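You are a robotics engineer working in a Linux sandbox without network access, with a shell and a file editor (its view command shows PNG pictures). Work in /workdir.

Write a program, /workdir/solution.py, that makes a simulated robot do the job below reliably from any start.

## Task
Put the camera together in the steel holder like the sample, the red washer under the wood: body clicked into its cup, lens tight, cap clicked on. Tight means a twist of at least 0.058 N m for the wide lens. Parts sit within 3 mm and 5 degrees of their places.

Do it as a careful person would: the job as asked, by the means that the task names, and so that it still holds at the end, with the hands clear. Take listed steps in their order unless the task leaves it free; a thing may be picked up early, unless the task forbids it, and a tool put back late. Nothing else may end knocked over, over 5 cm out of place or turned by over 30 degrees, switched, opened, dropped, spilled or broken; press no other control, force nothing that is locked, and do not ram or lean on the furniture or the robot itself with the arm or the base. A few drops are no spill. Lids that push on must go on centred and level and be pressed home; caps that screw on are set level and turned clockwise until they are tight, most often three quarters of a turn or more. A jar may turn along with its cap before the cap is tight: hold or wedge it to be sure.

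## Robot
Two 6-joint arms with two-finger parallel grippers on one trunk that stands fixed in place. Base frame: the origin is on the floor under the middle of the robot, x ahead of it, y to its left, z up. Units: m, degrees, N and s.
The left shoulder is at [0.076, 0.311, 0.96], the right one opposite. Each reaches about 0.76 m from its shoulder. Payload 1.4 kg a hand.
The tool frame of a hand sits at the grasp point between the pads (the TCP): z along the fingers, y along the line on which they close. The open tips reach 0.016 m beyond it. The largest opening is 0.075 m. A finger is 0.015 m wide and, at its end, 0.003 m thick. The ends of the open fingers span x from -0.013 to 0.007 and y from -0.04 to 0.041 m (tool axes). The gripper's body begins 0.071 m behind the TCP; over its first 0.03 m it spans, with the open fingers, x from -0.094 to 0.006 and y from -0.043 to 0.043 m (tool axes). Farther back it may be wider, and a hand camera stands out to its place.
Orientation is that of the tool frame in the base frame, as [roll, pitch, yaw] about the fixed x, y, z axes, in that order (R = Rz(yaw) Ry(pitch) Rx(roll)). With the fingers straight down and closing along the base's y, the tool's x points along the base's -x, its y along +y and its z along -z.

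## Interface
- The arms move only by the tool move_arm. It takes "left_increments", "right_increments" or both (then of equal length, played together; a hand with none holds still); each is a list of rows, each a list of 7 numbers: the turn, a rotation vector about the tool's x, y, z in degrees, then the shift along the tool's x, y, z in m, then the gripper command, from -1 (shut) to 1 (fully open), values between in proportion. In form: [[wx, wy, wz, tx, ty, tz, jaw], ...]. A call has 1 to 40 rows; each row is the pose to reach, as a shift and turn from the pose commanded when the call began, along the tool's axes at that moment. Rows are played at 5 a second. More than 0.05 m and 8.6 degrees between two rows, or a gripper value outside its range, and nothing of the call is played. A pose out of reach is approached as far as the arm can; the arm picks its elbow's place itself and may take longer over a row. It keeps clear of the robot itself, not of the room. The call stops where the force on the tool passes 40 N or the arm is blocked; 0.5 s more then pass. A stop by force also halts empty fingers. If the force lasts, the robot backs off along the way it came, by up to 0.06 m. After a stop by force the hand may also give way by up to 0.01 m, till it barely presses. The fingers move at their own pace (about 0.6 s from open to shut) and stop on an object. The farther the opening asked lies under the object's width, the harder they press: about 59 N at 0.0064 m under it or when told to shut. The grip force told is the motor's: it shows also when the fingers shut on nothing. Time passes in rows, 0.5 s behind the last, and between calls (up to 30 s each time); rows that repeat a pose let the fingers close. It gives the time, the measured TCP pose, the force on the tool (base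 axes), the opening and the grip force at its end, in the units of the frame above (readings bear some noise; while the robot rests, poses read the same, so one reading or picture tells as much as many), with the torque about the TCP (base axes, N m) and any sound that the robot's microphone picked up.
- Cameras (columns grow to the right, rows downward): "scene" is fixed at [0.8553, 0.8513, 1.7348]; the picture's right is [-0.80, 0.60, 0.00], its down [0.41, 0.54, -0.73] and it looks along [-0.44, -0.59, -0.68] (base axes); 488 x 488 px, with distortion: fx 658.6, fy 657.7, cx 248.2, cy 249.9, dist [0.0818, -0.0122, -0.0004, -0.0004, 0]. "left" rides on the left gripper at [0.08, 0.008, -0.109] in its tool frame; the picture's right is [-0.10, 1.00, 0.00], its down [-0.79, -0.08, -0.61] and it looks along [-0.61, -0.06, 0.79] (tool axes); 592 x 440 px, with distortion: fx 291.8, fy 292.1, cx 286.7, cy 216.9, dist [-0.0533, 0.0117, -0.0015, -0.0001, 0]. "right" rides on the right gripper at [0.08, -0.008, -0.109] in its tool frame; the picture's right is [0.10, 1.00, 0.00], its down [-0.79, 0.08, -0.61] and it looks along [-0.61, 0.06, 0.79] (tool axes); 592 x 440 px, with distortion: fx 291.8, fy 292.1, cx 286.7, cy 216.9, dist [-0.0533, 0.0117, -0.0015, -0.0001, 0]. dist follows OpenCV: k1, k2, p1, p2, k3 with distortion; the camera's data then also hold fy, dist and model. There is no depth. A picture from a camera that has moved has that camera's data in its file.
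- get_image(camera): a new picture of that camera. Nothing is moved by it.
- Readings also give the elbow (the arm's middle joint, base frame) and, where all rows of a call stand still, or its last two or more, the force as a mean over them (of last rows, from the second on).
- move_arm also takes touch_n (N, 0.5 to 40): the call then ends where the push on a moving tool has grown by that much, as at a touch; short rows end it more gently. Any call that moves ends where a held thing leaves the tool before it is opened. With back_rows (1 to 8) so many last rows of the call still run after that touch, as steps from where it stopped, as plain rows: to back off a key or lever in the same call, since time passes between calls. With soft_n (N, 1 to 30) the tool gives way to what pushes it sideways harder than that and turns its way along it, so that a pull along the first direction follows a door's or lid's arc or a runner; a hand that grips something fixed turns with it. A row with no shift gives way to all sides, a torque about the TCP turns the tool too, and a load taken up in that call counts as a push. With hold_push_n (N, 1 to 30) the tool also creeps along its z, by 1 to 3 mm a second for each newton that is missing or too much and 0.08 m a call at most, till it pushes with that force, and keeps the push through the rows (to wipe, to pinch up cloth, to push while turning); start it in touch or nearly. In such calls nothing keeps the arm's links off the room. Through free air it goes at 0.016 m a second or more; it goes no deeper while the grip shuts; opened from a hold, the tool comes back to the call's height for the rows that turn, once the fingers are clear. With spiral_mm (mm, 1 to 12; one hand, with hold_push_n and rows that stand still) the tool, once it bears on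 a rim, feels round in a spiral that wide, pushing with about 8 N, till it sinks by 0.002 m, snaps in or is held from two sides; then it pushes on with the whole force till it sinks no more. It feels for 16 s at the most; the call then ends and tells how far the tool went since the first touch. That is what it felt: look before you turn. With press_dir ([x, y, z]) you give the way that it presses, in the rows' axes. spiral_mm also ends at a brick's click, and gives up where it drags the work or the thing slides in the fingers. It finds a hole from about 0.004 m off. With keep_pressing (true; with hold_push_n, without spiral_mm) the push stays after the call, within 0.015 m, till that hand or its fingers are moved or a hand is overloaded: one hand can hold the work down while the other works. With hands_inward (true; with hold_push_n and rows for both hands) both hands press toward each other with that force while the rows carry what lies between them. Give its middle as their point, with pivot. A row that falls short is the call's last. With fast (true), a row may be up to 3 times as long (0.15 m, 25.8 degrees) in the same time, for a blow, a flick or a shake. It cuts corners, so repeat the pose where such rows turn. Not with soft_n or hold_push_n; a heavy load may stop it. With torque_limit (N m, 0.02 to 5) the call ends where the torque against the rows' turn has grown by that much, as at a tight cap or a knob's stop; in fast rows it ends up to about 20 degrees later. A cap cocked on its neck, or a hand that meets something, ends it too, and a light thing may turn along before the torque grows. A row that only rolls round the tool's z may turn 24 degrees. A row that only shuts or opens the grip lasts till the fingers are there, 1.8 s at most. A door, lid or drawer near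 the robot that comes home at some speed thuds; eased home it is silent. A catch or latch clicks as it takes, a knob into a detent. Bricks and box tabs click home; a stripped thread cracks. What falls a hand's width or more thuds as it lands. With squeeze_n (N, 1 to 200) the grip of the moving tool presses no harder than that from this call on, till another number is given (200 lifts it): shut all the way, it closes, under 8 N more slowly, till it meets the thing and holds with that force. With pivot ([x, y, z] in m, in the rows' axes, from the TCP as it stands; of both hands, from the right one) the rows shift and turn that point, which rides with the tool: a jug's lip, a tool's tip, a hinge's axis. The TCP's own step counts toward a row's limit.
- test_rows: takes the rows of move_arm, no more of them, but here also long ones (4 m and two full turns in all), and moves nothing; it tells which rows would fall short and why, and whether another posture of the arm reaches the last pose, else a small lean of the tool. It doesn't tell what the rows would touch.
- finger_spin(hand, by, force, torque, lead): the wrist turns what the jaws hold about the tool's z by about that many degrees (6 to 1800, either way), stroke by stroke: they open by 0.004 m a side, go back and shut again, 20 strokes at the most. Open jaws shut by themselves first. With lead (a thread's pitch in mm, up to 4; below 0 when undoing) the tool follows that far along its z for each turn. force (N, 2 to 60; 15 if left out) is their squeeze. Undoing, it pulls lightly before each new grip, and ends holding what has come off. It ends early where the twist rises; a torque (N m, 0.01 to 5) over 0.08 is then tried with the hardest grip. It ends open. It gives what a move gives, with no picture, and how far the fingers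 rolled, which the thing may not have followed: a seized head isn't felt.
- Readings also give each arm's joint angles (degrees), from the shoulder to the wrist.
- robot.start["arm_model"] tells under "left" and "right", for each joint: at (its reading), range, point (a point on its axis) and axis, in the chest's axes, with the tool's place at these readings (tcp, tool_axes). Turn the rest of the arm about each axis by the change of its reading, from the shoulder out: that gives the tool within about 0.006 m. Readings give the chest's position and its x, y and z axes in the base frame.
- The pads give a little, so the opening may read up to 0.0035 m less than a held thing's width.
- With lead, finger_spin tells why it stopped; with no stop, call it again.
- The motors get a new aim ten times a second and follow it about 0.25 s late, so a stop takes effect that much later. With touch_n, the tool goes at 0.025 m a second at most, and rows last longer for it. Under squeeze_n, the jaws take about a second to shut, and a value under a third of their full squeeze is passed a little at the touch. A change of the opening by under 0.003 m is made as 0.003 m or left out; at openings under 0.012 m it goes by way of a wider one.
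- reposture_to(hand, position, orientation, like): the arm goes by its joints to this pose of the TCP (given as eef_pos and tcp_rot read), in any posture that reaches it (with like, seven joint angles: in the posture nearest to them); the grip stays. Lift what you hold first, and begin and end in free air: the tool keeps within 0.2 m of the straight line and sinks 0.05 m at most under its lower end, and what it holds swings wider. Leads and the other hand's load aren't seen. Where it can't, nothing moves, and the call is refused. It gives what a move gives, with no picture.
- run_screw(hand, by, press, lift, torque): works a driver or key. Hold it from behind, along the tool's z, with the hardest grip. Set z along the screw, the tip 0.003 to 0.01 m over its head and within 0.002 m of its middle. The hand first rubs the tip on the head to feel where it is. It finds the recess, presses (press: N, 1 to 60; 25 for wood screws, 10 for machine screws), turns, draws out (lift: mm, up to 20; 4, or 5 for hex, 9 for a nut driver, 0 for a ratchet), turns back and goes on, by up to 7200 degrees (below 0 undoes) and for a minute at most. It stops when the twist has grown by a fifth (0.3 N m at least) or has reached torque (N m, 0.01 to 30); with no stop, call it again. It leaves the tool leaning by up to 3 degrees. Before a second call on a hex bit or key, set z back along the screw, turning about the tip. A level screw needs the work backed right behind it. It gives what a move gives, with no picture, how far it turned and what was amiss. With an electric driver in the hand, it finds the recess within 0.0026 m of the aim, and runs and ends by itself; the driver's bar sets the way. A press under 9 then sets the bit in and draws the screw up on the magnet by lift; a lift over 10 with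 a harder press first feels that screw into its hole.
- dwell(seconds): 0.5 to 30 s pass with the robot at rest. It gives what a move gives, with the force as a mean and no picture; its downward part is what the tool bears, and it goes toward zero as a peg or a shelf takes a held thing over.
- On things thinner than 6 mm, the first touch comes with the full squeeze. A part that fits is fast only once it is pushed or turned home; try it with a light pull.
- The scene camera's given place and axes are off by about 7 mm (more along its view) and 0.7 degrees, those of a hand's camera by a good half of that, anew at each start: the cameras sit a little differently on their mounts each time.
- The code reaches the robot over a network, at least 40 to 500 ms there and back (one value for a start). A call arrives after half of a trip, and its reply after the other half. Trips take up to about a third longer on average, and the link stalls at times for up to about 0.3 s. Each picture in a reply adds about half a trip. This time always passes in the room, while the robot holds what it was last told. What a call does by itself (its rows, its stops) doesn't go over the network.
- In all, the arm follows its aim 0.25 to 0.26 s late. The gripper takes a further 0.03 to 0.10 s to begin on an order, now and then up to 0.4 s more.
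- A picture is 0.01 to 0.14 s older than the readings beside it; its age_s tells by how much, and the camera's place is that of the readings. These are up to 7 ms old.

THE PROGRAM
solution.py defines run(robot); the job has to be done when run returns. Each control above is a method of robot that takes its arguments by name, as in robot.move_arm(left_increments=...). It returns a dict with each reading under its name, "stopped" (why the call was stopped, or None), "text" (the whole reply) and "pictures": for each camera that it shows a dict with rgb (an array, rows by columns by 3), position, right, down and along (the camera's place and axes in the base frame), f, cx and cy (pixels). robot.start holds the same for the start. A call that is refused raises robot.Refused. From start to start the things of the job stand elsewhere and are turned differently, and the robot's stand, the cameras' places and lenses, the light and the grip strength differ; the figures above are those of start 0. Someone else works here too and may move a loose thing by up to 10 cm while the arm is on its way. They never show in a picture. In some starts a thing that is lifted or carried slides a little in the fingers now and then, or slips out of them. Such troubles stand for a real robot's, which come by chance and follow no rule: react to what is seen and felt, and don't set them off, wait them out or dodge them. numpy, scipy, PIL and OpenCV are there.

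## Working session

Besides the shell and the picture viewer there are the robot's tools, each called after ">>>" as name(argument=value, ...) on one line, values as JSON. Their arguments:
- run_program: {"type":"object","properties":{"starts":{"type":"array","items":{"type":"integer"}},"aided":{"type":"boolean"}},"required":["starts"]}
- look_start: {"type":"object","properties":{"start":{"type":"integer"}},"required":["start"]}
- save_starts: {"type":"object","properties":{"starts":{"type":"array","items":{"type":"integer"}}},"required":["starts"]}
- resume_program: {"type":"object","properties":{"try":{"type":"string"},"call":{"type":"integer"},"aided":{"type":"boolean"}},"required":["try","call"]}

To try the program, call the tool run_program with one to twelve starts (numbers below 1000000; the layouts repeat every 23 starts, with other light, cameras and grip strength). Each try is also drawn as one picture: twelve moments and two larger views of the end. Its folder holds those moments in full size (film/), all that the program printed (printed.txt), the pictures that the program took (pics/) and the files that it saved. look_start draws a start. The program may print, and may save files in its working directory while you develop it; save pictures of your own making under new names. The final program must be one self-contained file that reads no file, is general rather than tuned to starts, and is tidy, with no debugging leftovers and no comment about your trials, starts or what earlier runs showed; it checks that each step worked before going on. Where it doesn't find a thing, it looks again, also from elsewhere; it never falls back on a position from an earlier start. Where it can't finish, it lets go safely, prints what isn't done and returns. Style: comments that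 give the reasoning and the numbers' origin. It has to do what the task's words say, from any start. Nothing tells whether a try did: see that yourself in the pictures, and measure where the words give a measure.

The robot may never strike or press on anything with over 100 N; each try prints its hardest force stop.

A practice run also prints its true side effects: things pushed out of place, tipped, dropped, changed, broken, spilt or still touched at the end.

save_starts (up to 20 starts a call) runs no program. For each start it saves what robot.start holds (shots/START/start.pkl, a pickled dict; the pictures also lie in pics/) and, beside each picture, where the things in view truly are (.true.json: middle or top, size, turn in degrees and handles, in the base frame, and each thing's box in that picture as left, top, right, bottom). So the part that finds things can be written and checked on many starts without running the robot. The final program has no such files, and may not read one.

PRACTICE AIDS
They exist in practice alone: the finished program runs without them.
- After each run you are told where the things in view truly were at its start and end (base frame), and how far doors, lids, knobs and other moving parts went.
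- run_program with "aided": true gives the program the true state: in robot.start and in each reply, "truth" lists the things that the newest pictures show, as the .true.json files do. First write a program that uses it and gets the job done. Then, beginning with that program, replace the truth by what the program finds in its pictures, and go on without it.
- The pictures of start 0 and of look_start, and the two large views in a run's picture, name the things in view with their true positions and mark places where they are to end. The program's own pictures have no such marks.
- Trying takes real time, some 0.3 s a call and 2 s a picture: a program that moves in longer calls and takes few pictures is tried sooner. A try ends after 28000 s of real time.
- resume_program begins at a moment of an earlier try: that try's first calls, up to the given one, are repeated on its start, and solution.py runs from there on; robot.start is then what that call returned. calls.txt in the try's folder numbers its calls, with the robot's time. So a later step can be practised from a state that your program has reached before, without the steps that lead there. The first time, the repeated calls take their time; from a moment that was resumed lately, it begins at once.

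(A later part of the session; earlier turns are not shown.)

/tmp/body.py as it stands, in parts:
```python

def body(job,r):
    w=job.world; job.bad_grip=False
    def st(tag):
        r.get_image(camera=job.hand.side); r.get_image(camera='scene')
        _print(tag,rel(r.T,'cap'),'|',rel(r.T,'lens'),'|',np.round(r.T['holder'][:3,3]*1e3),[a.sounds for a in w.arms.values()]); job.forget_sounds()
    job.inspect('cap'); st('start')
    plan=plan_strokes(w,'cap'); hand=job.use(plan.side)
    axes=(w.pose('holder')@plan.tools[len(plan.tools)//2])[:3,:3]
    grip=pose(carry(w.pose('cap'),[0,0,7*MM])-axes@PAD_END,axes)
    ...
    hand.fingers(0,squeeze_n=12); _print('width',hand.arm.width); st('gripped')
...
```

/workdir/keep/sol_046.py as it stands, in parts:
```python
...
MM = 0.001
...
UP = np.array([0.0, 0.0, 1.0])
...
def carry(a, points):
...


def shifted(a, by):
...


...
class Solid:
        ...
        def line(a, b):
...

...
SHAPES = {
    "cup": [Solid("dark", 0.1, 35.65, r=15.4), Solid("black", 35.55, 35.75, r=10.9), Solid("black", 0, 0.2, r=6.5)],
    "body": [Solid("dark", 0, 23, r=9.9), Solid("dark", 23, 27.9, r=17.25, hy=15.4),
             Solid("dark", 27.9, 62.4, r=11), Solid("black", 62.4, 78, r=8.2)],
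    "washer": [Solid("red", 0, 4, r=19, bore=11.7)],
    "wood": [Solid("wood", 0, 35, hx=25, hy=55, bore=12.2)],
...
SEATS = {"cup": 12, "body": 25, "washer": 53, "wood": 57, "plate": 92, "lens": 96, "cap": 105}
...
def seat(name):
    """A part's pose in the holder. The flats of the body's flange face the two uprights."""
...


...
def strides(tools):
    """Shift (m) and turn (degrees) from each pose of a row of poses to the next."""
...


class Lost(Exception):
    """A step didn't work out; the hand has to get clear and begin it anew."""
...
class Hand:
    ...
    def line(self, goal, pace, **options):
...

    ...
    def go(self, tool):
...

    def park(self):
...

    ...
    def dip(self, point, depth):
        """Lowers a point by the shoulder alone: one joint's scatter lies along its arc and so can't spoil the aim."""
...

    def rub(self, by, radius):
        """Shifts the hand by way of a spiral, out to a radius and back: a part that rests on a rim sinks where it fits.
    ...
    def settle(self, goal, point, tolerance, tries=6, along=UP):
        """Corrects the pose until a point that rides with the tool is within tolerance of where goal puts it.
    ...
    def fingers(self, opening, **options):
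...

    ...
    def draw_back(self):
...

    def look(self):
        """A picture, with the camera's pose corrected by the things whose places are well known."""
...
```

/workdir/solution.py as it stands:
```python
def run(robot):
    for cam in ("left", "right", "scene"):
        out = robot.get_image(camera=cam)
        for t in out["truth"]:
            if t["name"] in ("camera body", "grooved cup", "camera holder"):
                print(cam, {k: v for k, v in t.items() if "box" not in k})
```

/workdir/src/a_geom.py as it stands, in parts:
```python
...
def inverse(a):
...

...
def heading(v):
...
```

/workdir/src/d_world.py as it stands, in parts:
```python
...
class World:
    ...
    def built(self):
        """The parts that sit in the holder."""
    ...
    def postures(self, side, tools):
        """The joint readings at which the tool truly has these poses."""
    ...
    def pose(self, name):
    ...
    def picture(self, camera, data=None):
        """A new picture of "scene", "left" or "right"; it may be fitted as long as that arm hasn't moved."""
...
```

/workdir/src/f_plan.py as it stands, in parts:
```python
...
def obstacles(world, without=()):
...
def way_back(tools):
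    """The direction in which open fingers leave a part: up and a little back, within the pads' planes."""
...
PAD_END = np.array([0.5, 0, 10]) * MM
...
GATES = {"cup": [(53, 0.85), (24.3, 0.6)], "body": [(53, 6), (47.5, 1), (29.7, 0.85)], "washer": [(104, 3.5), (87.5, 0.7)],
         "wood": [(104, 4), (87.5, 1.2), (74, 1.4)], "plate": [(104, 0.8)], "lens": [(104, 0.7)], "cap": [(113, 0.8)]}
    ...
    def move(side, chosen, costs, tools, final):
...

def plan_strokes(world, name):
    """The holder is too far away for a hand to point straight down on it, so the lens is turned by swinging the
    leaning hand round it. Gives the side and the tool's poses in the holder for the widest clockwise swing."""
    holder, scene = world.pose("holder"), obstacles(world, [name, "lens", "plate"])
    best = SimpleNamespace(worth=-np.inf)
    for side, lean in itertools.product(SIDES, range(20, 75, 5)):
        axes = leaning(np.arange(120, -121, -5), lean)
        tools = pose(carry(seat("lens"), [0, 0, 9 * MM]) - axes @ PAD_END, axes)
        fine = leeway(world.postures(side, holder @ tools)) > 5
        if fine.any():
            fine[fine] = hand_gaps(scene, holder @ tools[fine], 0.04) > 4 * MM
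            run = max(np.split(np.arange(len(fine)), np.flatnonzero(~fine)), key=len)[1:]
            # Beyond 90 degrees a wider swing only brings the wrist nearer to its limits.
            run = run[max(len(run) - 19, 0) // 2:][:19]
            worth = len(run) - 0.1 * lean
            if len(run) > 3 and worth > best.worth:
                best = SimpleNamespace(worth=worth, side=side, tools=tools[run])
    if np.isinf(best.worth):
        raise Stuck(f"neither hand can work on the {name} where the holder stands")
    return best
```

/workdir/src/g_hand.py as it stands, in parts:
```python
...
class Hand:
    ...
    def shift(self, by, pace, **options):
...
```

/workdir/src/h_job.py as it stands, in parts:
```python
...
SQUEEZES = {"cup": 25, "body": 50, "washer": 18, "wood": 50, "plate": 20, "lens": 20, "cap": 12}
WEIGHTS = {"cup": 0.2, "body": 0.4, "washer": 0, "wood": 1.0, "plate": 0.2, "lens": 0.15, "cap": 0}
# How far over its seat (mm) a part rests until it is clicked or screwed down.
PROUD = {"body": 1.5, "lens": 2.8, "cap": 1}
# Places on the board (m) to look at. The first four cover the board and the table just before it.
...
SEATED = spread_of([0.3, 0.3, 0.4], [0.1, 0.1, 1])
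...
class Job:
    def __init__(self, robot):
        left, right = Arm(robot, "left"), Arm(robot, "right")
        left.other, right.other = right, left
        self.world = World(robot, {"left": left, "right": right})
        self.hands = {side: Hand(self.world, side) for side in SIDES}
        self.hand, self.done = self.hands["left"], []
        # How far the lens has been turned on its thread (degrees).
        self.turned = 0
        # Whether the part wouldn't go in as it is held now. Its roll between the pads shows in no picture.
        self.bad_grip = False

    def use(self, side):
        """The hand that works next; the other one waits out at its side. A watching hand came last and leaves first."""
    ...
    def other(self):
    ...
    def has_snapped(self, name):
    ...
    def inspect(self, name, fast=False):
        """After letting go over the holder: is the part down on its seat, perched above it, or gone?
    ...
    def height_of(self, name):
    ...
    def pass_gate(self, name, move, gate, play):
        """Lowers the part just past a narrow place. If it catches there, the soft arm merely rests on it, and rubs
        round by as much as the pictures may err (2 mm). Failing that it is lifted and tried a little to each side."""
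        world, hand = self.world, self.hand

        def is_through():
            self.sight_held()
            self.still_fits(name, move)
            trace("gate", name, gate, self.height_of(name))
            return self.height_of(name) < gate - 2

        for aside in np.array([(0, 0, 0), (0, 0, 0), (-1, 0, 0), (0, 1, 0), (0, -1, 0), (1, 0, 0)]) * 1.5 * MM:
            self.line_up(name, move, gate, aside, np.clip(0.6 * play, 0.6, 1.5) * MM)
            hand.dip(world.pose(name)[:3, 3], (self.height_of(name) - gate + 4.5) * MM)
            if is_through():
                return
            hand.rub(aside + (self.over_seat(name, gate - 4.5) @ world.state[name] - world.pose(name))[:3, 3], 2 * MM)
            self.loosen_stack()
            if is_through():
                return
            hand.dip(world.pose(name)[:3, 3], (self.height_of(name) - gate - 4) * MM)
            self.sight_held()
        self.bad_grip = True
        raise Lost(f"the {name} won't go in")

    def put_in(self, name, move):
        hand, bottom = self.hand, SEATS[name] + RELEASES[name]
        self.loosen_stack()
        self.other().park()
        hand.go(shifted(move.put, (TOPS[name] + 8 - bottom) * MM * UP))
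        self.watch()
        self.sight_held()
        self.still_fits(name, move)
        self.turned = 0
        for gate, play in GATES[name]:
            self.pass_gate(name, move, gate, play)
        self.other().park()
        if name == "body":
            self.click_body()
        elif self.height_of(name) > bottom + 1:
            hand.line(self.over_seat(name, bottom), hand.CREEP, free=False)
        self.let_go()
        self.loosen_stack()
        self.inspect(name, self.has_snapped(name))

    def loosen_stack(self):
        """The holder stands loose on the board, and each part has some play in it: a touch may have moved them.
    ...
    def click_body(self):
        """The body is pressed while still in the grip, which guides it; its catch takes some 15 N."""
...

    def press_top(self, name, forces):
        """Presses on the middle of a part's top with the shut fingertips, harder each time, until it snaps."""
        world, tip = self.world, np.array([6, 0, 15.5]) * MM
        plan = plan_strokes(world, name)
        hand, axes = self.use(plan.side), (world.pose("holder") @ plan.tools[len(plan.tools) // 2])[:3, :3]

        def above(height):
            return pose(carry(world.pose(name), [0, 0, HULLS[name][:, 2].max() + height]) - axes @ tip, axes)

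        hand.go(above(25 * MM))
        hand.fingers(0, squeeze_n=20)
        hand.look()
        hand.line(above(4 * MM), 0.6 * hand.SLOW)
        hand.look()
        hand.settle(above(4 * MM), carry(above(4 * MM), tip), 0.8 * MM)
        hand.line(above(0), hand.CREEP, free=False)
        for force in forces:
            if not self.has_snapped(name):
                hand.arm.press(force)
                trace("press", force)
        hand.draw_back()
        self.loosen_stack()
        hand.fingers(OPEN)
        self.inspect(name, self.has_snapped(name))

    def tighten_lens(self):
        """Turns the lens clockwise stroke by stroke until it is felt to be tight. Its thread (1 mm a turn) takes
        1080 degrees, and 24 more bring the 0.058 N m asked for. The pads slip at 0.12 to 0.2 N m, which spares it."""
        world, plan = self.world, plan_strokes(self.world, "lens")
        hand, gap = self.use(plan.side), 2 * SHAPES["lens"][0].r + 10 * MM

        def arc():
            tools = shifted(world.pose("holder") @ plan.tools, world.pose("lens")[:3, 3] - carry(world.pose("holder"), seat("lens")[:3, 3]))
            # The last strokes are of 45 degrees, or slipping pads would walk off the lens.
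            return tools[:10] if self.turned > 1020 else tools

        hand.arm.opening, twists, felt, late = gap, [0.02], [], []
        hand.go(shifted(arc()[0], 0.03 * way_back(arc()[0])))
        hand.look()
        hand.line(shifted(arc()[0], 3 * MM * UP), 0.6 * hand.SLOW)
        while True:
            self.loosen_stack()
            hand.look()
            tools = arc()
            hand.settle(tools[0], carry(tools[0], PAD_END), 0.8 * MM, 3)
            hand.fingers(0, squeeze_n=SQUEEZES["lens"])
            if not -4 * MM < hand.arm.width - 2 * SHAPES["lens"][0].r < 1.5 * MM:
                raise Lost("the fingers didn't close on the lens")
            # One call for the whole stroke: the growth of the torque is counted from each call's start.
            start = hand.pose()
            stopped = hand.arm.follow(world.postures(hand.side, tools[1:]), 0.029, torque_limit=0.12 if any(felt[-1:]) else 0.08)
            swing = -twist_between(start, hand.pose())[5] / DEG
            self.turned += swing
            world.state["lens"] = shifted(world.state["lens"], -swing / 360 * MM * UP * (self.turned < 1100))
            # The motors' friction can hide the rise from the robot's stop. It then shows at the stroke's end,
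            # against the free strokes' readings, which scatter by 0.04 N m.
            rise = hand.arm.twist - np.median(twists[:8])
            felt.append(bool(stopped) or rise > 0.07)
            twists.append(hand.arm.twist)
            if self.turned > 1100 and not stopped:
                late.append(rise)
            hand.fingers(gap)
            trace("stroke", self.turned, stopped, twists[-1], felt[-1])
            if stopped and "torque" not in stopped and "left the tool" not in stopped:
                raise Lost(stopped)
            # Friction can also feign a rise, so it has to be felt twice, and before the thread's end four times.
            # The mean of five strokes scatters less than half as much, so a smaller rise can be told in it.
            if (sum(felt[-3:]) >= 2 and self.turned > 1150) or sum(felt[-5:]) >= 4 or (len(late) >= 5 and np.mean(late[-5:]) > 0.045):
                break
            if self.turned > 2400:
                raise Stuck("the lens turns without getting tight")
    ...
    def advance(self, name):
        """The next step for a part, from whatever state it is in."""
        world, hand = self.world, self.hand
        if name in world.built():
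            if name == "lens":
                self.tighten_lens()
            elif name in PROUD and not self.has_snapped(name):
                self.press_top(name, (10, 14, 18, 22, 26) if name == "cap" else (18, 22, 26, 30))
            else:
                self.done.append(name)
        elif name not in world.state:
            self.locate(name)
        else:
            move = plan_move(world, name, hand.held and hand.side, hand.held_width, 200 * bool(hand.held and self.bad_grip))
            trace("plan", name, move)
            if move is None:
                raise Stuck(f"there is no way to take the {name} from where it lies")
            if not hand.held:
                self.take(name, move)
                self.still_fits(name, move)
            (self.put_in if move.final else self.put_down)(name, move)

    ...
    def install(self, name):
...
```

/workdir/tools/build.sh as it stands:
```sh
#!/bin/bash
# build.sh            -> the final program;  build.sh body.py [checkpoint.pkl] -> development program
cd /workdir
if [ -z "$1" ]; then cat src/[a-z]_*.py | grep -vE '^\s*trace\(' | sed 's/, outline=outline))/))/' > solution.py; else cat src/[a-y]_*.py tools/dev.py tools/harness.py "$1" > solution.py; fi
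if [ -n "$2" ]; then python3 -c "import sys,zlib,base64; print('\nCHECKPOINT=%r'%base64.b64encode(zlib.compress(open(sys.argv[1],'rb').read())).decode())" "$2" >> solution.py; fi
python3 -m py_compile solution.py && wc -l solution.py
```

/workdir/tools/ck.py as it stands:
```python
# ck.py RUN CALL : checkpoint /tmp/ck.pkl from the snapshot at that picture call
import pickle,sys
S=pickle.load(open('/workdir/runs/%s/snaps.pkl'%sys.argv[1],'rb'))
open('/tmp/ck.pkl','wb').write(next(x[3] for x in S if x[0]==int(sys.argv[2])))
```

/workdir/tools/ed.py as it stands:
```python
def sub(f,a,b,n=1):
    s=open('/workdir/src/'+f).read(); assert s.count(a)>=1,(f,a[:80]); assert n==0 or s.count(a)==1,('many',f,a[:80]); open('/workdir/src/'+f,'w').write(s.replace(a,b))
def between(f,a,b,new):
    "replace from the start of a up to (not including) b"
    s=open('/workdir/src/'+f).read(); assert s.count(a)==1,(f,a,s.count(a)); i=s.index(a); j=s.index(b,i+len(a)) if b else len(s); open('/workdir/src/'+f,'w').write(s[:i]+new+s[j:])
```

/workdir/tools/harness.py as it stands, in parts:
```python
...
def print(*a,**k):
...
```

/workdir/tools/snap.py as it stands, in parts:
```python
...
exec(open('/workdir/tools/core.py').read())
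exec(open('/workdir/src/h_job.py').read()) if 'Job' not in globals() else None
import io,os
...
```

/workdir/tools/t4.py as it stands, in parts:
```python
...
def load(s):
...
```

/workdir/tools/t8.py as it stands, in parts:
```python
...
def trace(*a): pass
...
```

```bash
cd /workdir; cp keep/sol_046.py solution.py; python3 - <<'E'
exec(open('/workdir/tools/ed.py').read())
between('f_plan.py','def plan_strokes(world, name):','    holder, scene = world.pose("holder"), obstacles(world, [name, "lens", "plate"])','''def plan_strokes(world, name):
    """The holder is too far away for a hand to point straight down on it, so a part is turned by swinging the
    leaning hand round it. Gives the side and the tool's poses in the holder for the widest clockwise swing."""
    # Where the pads' ends are (mm): on the body's barrel, or on the lens.
    height = 82 if name == "body" else SEATS["lens"] + 9
''')
sub('f_plan.py','''tools = pose(carry(seat("lens"), [0, 0, 9 * MM]) - axes @ PAD_END, axes)''','''tools = pose(height * MM * UP - axes @ PAD_END, axes)''')
sub('h_job.py','''# How far over its seat (mm) a part rests until it is clicked or screwed down.
PROUD = {"body": 1.5, "lens": 2.8, "cap": 1}''','''# How far over its seat (mm) a part may rest until it is clicked or screwed down; the body, if on the uprights.
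PROUD = {"body": 4, "lens": 2.8, "cap": 1}''')
sub('h_job.py','''        # Whether the part wouldn't go in as it is held now. Its roll between the pads shows in no picture.
''','''        # Whether the part wouldn't go in as it is held now.
''')
sub('h_job.py','''Failing that it is lifted and tried a little to each side."""''','''Failing that it is lifted and tried a little to each side.
        Only the body's flange may be left on the uprights, as what it needs is a turn; the result is then False."""''')
sub('h_job.py','''            if is_through():
                return
            hand.rub(''','''            if is_through():
                return True
            hand.rub(''')
sub('h_job.py','''            if is_through():
                return
            hand.dip(''','''            if is_through():
                return True
            if name == "body" and self.height_of(name) < SEATS[name] + PROUD[name] + 2:
                return False
            hand.dip(''')
sub('h_job.py','''        for gate, play in GATES[name]:
            self.pass_gate(name, move, gate, play)
        self.other().park()
        if name == "body":
            self.click_body()
        elif self.height_of(name) > bottom + 1:
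''','''        is_in = all(self.pass_gate(name, move, gate, play) for gate, play in GATES[name])
        self.other().park()
        if is_in and name == "body":
            self.click_body()
        elif is_in and self.height_of(name) > bottom + 1:
''')
sub('h_job.py','''    def press_top(self, name, forces):''','''    def come_to(self, tool, width):
        """Brings the open fingers round a part of the stack."""
        hand = self.hand
        hand.arm.opening = width + 10 * MM
        hand.go(shifted(tool, 0.03 * way_back(tool)))
        hand.look()
        hand.line(shifted(tool, 3 * MM * UP), 0.6 * hand.SLOW)

    def pinch(self, name, tool, width, squeeze):
        hand = self.hand
        hand.settle(tool, carry(tool, PAD_END), 0.8 * MM, 3)
        hand.fingers(0, squeeze_n=squeeze)
        if not -4 * MM < hand.arm.width - width < 1.5 * MM:
            raise Lost(f"the fingers didn't close on the {name}")

    def turn_body(self):
        """No picture shows where the flange's flats are if the body has rolled in the fingers, or has lain on the
        flange's round. So it is turned by a good half turn, slowly and led down by 4 mm. It sinks between the uprights
        as its flats come by, and from then on the pads slip, at about 0.1 N m."""
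        world, plan = self.world, plan_strokes(self.world, "body")
        hand, width = self.use(plan.side), 2 * SHAPES["body"][2].r
        self.come_to(world.pose("holder") @ plan.tools[0], width)
        for _ in range(int(200 / strides(plan.tools)[1].sum()) + 1):
            self.loosen_stack()
            hand.look()
            tools = world.pose("holder") @ plan.tools
            self.pinch("body", tools[0], width, 15)
            hand.move(world.postures(hand.side, shifted(tools, -4 * MM * UP)), hand.SLOW, free=False)
            hand.fingers(width + 10 * MM)
            hand.move(world.postures(hand.side, tools[::-1]), hand.BRISK)
            trace("turned", "body")
        hand.draw_back()
        self.loosen_stack()
        self.inspect("body")

    def press_top(self, name, forces):''')
sub('h_job.py','''hand, gap = self.use(plan.side), 2 * SHAPES["lens"][0].r + 10 * MM''','''hand, width = self.use(plan.side), 2 * SHAPES["lens"][0].r''')
sub('h_job.py','''        hand.arm.opening, twists, felt, late = gap, [0.02], [], []
        hand.go(shifted(arc()[0], 0.03 * way_back(arc()[0])))
        hand.look()
        hand.line(shifted(arc()[0], 3 * MM * UP), 0.6 * hand.SLOW)
''','''        twists, felt, late = [0.02], [], []
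        self.come_to(arc()[0], width)
''')
sub('h_job.py','''            hand.settle(tools[0], carry(tools[0], PAD_END), 0.8 * MM, 3)
            hand.fingers(0, squeeze_n=SQUEEZES["lens"])
            if not -4 * MM < hand.arm.width - 2 * SHAPES["lens"][0].r < 1.5 * MM:
                raise Lost("the fingers didn't close on the lens")
''','''            self.pinch("lens", tools[0], width, SQUEEZES["lens"])
''')
sub('h_job.py','''            hand.fingers(gap)
''','''            hand.fingers(width + 10 * MM)
''')
sub('h_job.py','''            elif name in PROUD and not self.has_snapped(name):
                self.press_top(name, (10, 14, 18, 22, 26) if name == "cap" else (18, 22, 26, 30))
''','''            elif name == "cap" and not self.has_snapped(name):
                self.press_top(name, (10, 14, 18, 22, 26))
            elif name == "body" and not self.has_snapped(name):
                self.turn_body()
                self.press_top(name, (18, 22, 26, 30))
''')
E
grep -n 'def built' -A8 src/d_world.py; grep -n 'def put' -A16 src/d_world.py; grep -n 'def pose' -A12 src/d_world.py
```

```text
78:    def built(self):
79-        """The parts that sit in the holder."""
80-        return [name for name in SEATS if name in self.state and self.parent[name] == BEARERS[name]]
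81-
82-    def scene(self, without=()):
83-        poses = {name: self.pose(name) for name in self.things() if name not in without}
84-        return [(name, solid, where @ solid.frame) for name, where in poses.items() for solid in SHAPES[name]]
85-
86-    def joint_errors(self, side, joints):
54:    def put(self, name, parent, where, spread, local=False):
55-        """Starts a thing afresh at a pose; spread is its covariance on the parent, in the parent's axes."""
56-        self.state[name] = where if local else inverse(self.pose(parent)) @ where
57-        self.parent[name] = parent
58-        self.cov[self.slot[name]] = self.cov[:, self.slot[name]] = 0
59-        self.doubt(name, spread)
60-
61-    def doubt(self, name, spread):
62-        self.cov[self.slot[name], self.slot[name]] += spread
63-
64-    def forget(self, name):
65-        self.state.pop(name, None)
66-
67-    def lose(self, name):
68-        self.leads[name] = self.pose(name)[:3, 3] * [1, 1, 0] + BOARD_HEIGHT * UP
69-        self.forget(name)
70-
107:    def pose(self, name):
108-        if name is None:
109-            return np.eye(4)
110-        if name in self.arms:
111-            return self.tool(name, self.arms[name].joints)
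112-        return self.pose(self.parent[name]) @ self.state[name]
113-
114-    def rates(self, name):
115-        """The twist of a thing in the room for each of the filter's errors."""
116-        out = np.zeros((6, len(self.cov)))
117-        if name in self.arms:
118-            # Taken at the readings: rates that followed the estimate would feign knowledge of an arm at rest.
119-            arm = self.arms[name]
```

```bash
cd /workdir; python3 - <<'E'
exec(open('/workdir/tools/ed.py').read())
sub('h_job.py','''        hand.draw_back()
        self.loosen_stack()
        self.inspect("body")
''','''        hand.draw_back()
''')
E
grep -n '\bgap\b' src/h_job.py; cat > tools/turntest.py <<'E'

def body(job,r):
    r.limit=3000
    world=job.world; real=job.turn_body
    def many():
        real(); job.hand.look(); trace('TURNED','body')
        for steps in STEPS:
            plan=plan_strokes(world,'body'); hand=job.use(plan.side); tools=world.pose('holder')@plan.tools
            n=min(steps,len(tools)-1)
            job.come_to(tools[n],0.022); job.pinch('body',tools[n],0.022,30)
            hand.shift(7*MM*UP,hand.CREEP,free=False)
            hand.move(world.postures(hand.side,shifted(tools[n::-1],7*MM*UP)),hand.SLOW,free=False)
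            hand.line(shifted(tools[0],1*MM*UP),hand.CREEP,free=False)
            hand.fingers(0.03); hand.draw_back(); job.loosen_stack(); job.inspect('body')
            trace('SET','body',n*5,len(tools),world.built())
            if 'body' not in world.built(): world.put('body','cup',inverse(seat('cup'))@shifted(seat('body'),4*MM*UP),SEATED,local=True)
            real(); job.hand.look(); trace('TURNED','body',r.T['holder'][:2,3]*1e3,heading(r.T['holder'][:3,0]))
    STEPS=[18,4,9,14,2,17]
    b=r.T
    def once():
        job.turn_body=real; many()
    job.turn_body=once
    job.install('body'); trace('END','body',job.done)
    job.install('washer'); trace('END','washer',job.done)
E
python3 - <<'E'
import pickle
print([x[0] for x in pickle.load(open('/workdir/runs/045_start160/snaps.pkl','rb')) if 130<x[0]<150])
print([x[0] for x in pickle.load(open('/workdir/runs/042_start145/snaps.pkl','rb')) if 100<x[0]<120])
E
python3 tools/ck.py 045_start160 139 && tools/build.sh tools/turntest.py /tmp/ck.pkl
```

```text
[133, 138, 139, 147, 148]
[101, 103, 109, 116, 117, 119]
2325 solution.py
```

```bash
cd /workdir; ls; diff -r src keep/src_045
```

```text
__pycache__
keep
pics
runs
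shots
solution.py
src
start0
tools
view
diff -r src/f_plan.py keep/src_045/f_plan.py
275c275
<     """The holder is too far away for a hand to point straight down on it, so a part is turned by swinging the
---
>     """The holder is too far away for a hand to point straight down on it, so the lens is turned by swinging the
277,278d276
<     # Where the pads' ends are (mm): on the body's barrel, or on the lens.
<     height = 82 if name == "body" else SEATS["lens"] + 9
283c281
<         tools = pose(height * MM * UP - axes @ PAD_END, axes)
---
>         tools = pose(carry(seat("lens"), [0, 0, 9 * MM]) - axes @ PAD_END, axes)
diff -r src/h_job.py keep/src_045/h_job.py
8,9c8,9
< # How far over its seat (mm) a part may rest until it is clicked or screwed down; the body, if on the uprights.
< PROUD = {"body": 4, "lens": 2.8, "cap": 1}
---
> # How far over its seat (mm) a part rests until it is clicked or screwed down.
> PROUD = {"body": 1.5, "lens": 2.8, "cap": 1}
27c27
<         # Whether the part wouldn't go in as it is held now.
---
>         # Whether the part wouldn't go in as it is held now. Its roll between the pads shows in no picture.
284,285c284
<         round by as much as the pictures may err (2 mm). Failing that it is lifted and tried a little to each side.
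<         Only the body's flange may be left on the uprights, as what it needs is a turn; the result is then False."""
---
>         round by as much as the pictures may err (2 mm). Failing that it is lifted and tried a little to each side."""
298c297
<                 return True
---
>                 return
302,304c301
<                 return True
<             if name == "body" and self.height_of(name) < SEATS[name] + PROUD[name] + 2:
<                 return False
---
>                 return
319c316,317
<         is_in = all(self.pass_gate(name, move, gate, play) for gate, play in GATES[name])
---
>         for gate, play in GATES[name]:
>             self.pass_gate(name, move, gate, play)
321c319
<         if is_in and name == "body":
---
>         if name == "body":
323c321
<         elif is_in and self.height_of(name) > bottom + 1:
---
>         elif self.height_of(name) > bottom + 1:
347,379d344
<     def come_to(self, tool, width):
<         """Brings the open fingers round a part of the stack."""
<         hand = self.hand
<         hand.arm.opening = width + 10 * MM
<         hand.go(shifted(tool, 0.03 * way_back(tool)))
<         hand.look()
<         hand.line(shifted(tool, 3 * MM * UP), 0.6 * hand.SLOW)
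< 
<     def pinch(self, name, tool, width, squeeze):
<         hand = self.hand
<         hand.settle(tool, carry(tool, PAD_END), 0.8 * MM, 3)
<         hand.fingers(0, squeeze_n=squeeze)
<         if not -4 * MM < hand.arm.width - width < 1.5 * MM:
<             raise Lost(f"the fingers didn't close on the {name}")
< 
<     def turn_body(self):
<         """No picture shows where the flange's flats are if the body has rolled in the fingers, or has lain on the
<         flange's round. So it is turned by a good half turn, slowly and led down by 4 mm. It sinks between the uprights
<         as its flats come by, and from then on the pads slip, at about 0.1 N m."""
<         world, plan = self.world, plan_strokes(self.world, "body")
<         hand, width = self.use(plan.side), 2 * SHAPES["body"][2].r
<         self.come_to(world.pose("holder") @ plan.tools[0], width)
<         for _ in range(int(200 / strides(plan.tools)[1].sum()) + 1):
<             self.loosen_stack()
<             hand.look()
<             tools = world.pose("holder") @ plan.tools
<             self.pinch("body", tools[0], width, 15)
<             hand.move(world.postures(hand.side, shifted(tools, -4 * MM * UP)), hand.SLOW, free=False)
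<             hand.fingers(width + 10 * MM)
<             hand.move(world.postures(hand.side, tools[::-1]), hand.BRISK)
<             trace("turned", "body")
<         hand.draw_back()
< 
409c374
<         hand, width = self.use(plan.side), 2 * SHAPES["lens"][0].r
---
>         hand, gap = self.use(plan.side), 2 * SHAPES["lens"][0].r + 10 * MM
416,417c381,384
<         twists, felt, late = [0.02], [], []
<         self.come_to(arc()[0], width)
---
>         hand.arm.opening, twists, felt, late = gap, [0.02], [], []
>         hand.go(shifted(arc()[0], 0.03 * way_back(arc()[0])))
>         hand.look()
>         hand.line(shifted(arc()[0], 3 * MM * UP), 0.6 * hand.SLOW)
422c389,392
<             self.pinch("lens", tools[0], width, SQUEEZES["lens"])
---
>             hand.settle(tools[0], carry(tools[0], PAD_END), 0.8 * MM, 3)
>             hand.fingers(0, squeeze_n=SQUEEZES["lens"])
>             if not -4 * MM < hand.arm.width - 2 * SHAPES["lens"][0].r < 1.5 * MM:
>                 raise Lost("the fingers didn't close on the lens")
436c406
<             hand.fingers(width + 10 * MM)
---
>             hand.fingers(gap)
462,466c432,433
<             elif name == "cap" and not self.has_snapped(name):
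<                 self.press_top(name, (10, 14, 18, 22, 26))
<             elif name == "body" and not self.has_snapped(name):
<                 self.turn_body()
<                 self.press_top(name, (18, 22, 26, 30))
---
>             elif name in PROUD and not self.has_snapped(name):
>                 self.press_top(name, (10, 14, 18, 22, 26) if name == "cap" else (18, 22, 26, 30))
```

```bash
cd /workdir; cat tools/turntest.py; cat tools/build.sh; wc -l src/*.py
```

```text
def body(job,r):
    r.limit=3000
    world=job.world; real=job.turn_body
    def many():
        real(); job.hand.look(); trace('TURNED','body')
        for steps in STEPS:
            plan=plan_strokes(world,'body'); hand=job.use(plan.side); tools=world.pose('holder')@plan.tools
            n=min(steps,len(tools)-1)
            job.come_to(tools[n],0.022); job.pinch('body',tools[n],0.022,30)
            hand.shift(7*MM*UP,hand.CREEP,free=False)
            hand.move(world.postures(hand.side,shifted(tools[n::-1],7*MM*UP)),hand.SLOW,free=False)
            hand.line(shifted(tools[0],1*MM*UP),hand.CREEP,free=False)
            hand.fingers(0.03); hand.draw_back(); job.loosen_stack(); job.inspect('body')
            trace('SET','body',n*5,len(tools),world.built())
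            if 'body' not in world.built(): world.put('body','cup',inverse(seat('cup'))@shifted(seat('body'),4*MM*UP),SEATED,local=True)
            real(); job.hand.look(); trace('TURNED','body',r.T['holder'][:2,3]*1e3,heading(r.T['holder'][:3,0]))
    STEPS=[18,4,9,14,2,17]
    b=r.T
    def once():
        job.turn_body=real; many()
    job.turn_body=once
    job.install('body'); trace('END','body',job.done)
    job.install('washer'); trace('END','washer',job.done)
#!/bin/bash
# build.sh            -> the final program;  build.sh body.py [checkpoint.pkl] -> development program
cd /workdir
if [ -z "$1" ]; then cat src/[a-z]_*.py | grep -vE '^\s*trace\(' | sed 's/, outline=outline))/))/' > solution.py; else cat src/[a-y]_*.py tools/dev.py tools/harness.py "$1" > solution.py; fi
if [ -n "$2" ]; then python3 -c "import sys,zlib,base64; print('\nCHECKPOINT=%r'%base64.b64encode(zlib.compress(open(sys.argv[1],'rb').read())).decode())" "$2" >> solution.py; fi
python3 -m py_compile solution.py && wc -l solution.py
   399 src/a_geom.py
    73 src/b_kit.py
   225 src/c_arm.py
   233 src/d_world.py
   295 src/e_find.py
   295 src/f_plan.py
   149 src/g_hand.py
   541 src/h_job.py
    11 src/z_main.py
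  2221 total
```

>>> resume_program(try="045_start160", call=139, aided=true)

```text
start 160: the program ran to its end; ended at 408 s after 6 calls; force stops 0; side effects: dc body is still touched; picture: runs/048_start160/film.png
truly, at the start (base frame, m): grooved cup middle [0.491, 0.387, 0.765], turned -174.0 degrees; red washer middle [0.49, 0.265, 0.767], turned -90.0 degrees; door piece middle [0.436, -0.163, 0.775], turned 112.0 degrees; brass plate middle [0.585, 0.27, 0.767], turned -90.0 degrees; camera body middle [0.63, 0.183, 0.772], turned 152.0 degrees; wide lens middle [0.446, 0.148, 0.766], turned -140.0 degrees; lens cap middle [0.444, -0.018, 0.764], turned 123.0 degrees; white kit board middle [0.545, 0.06, 0.766], turned -90.0 degrees; camera sample middle [0.593, -0.13, 0.788], turned -90.0 degrees; camera holder middle [0.605, 0.06, 0.795], turned -90.0 degrees
truly, at the end (base frame, m): grooved cup middle [0.606, 0.06, 0.788], turned 98.0 degrees; red washer middle [0.49, 0.265, 0.767], turned -90.0 degrees; door piece middle [0.436, -0.163, 0.775], turned 112.0 degrees; brass plate middle [0.585, 0.27, 0.767], turned -90.0 degrees; camera body middle [0.613, 0.061, 0.86], turned 107.0 degrees; wide lens middle [0.446, 0.148, 0.766], turned -140.0 degrees; lens cap middle [0.444, -0.018, 0.764], turned 123.0 degrees; camera holder middle [0.605, 0.06, 0.795], turned -90.0 degrees; white kit board middle [0.545, 0.06, 0.766], turned -90.0 degrees; camera sample middle [0.593, -0.13, 0.788], turned -90.0 degrees; usb cable middle [0.837, 0.133, 0.755]; twist tie middle [0.844, 0.138, 0.756]; camera antenna middle [0.838, 0.2, 0.817], turned to 1.3 degrees (shut 0.0, open 90.0); fisheye lens middle [0.851, 0.208, 0.835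], turned -90.0 degrees; focus ring middle [0.851, 0.208, 0.824], turned to 60.0 degrees (shut 0.0, open 120.0); big usb plug middle [0.853, 0.167, 0.754], turned -19.0 degrees
truly, parts that move: left mouse button turns from 0 (shut) to 2 (open) degrees: -0 at the start, -0 to -0 on the way, -0 at the end; right mouse button turns from 0 (shut) to 2 (open) degrees: -0 at the start, -0 to -0 on the way, -0 at the end; camera antenna turns from 0 (shut) to 90 (open) degrees: 1.3 at the start, 1.3 to 1.3 on the way, 1.3 at the end; down arrow key slides from 0 (shut) to 2 (open) mm: -0 at the start, -0 to -0 on the way, -0 at the end; left arrow key slides from 0 (shut) to 2 (open) mm: -0 at the start, -0 to -0 on the way, -0 at the end; right control key slides from 0 (shut) to 2 (open) mm: -0 at the start, -0 to -0 on the way, -0 at the end; right alt key slides from 0 (shut) to 2 (open) mm: -0 at the start, -0 to -0 on the way, -0 at the end; space key slides from 0 (shut) to 2 (open) mm: -0 at the start, -0 to -0 on the way, -0 at the end
CRASH AttributeError("Can't get local object 'body.<locals>.once'")
```

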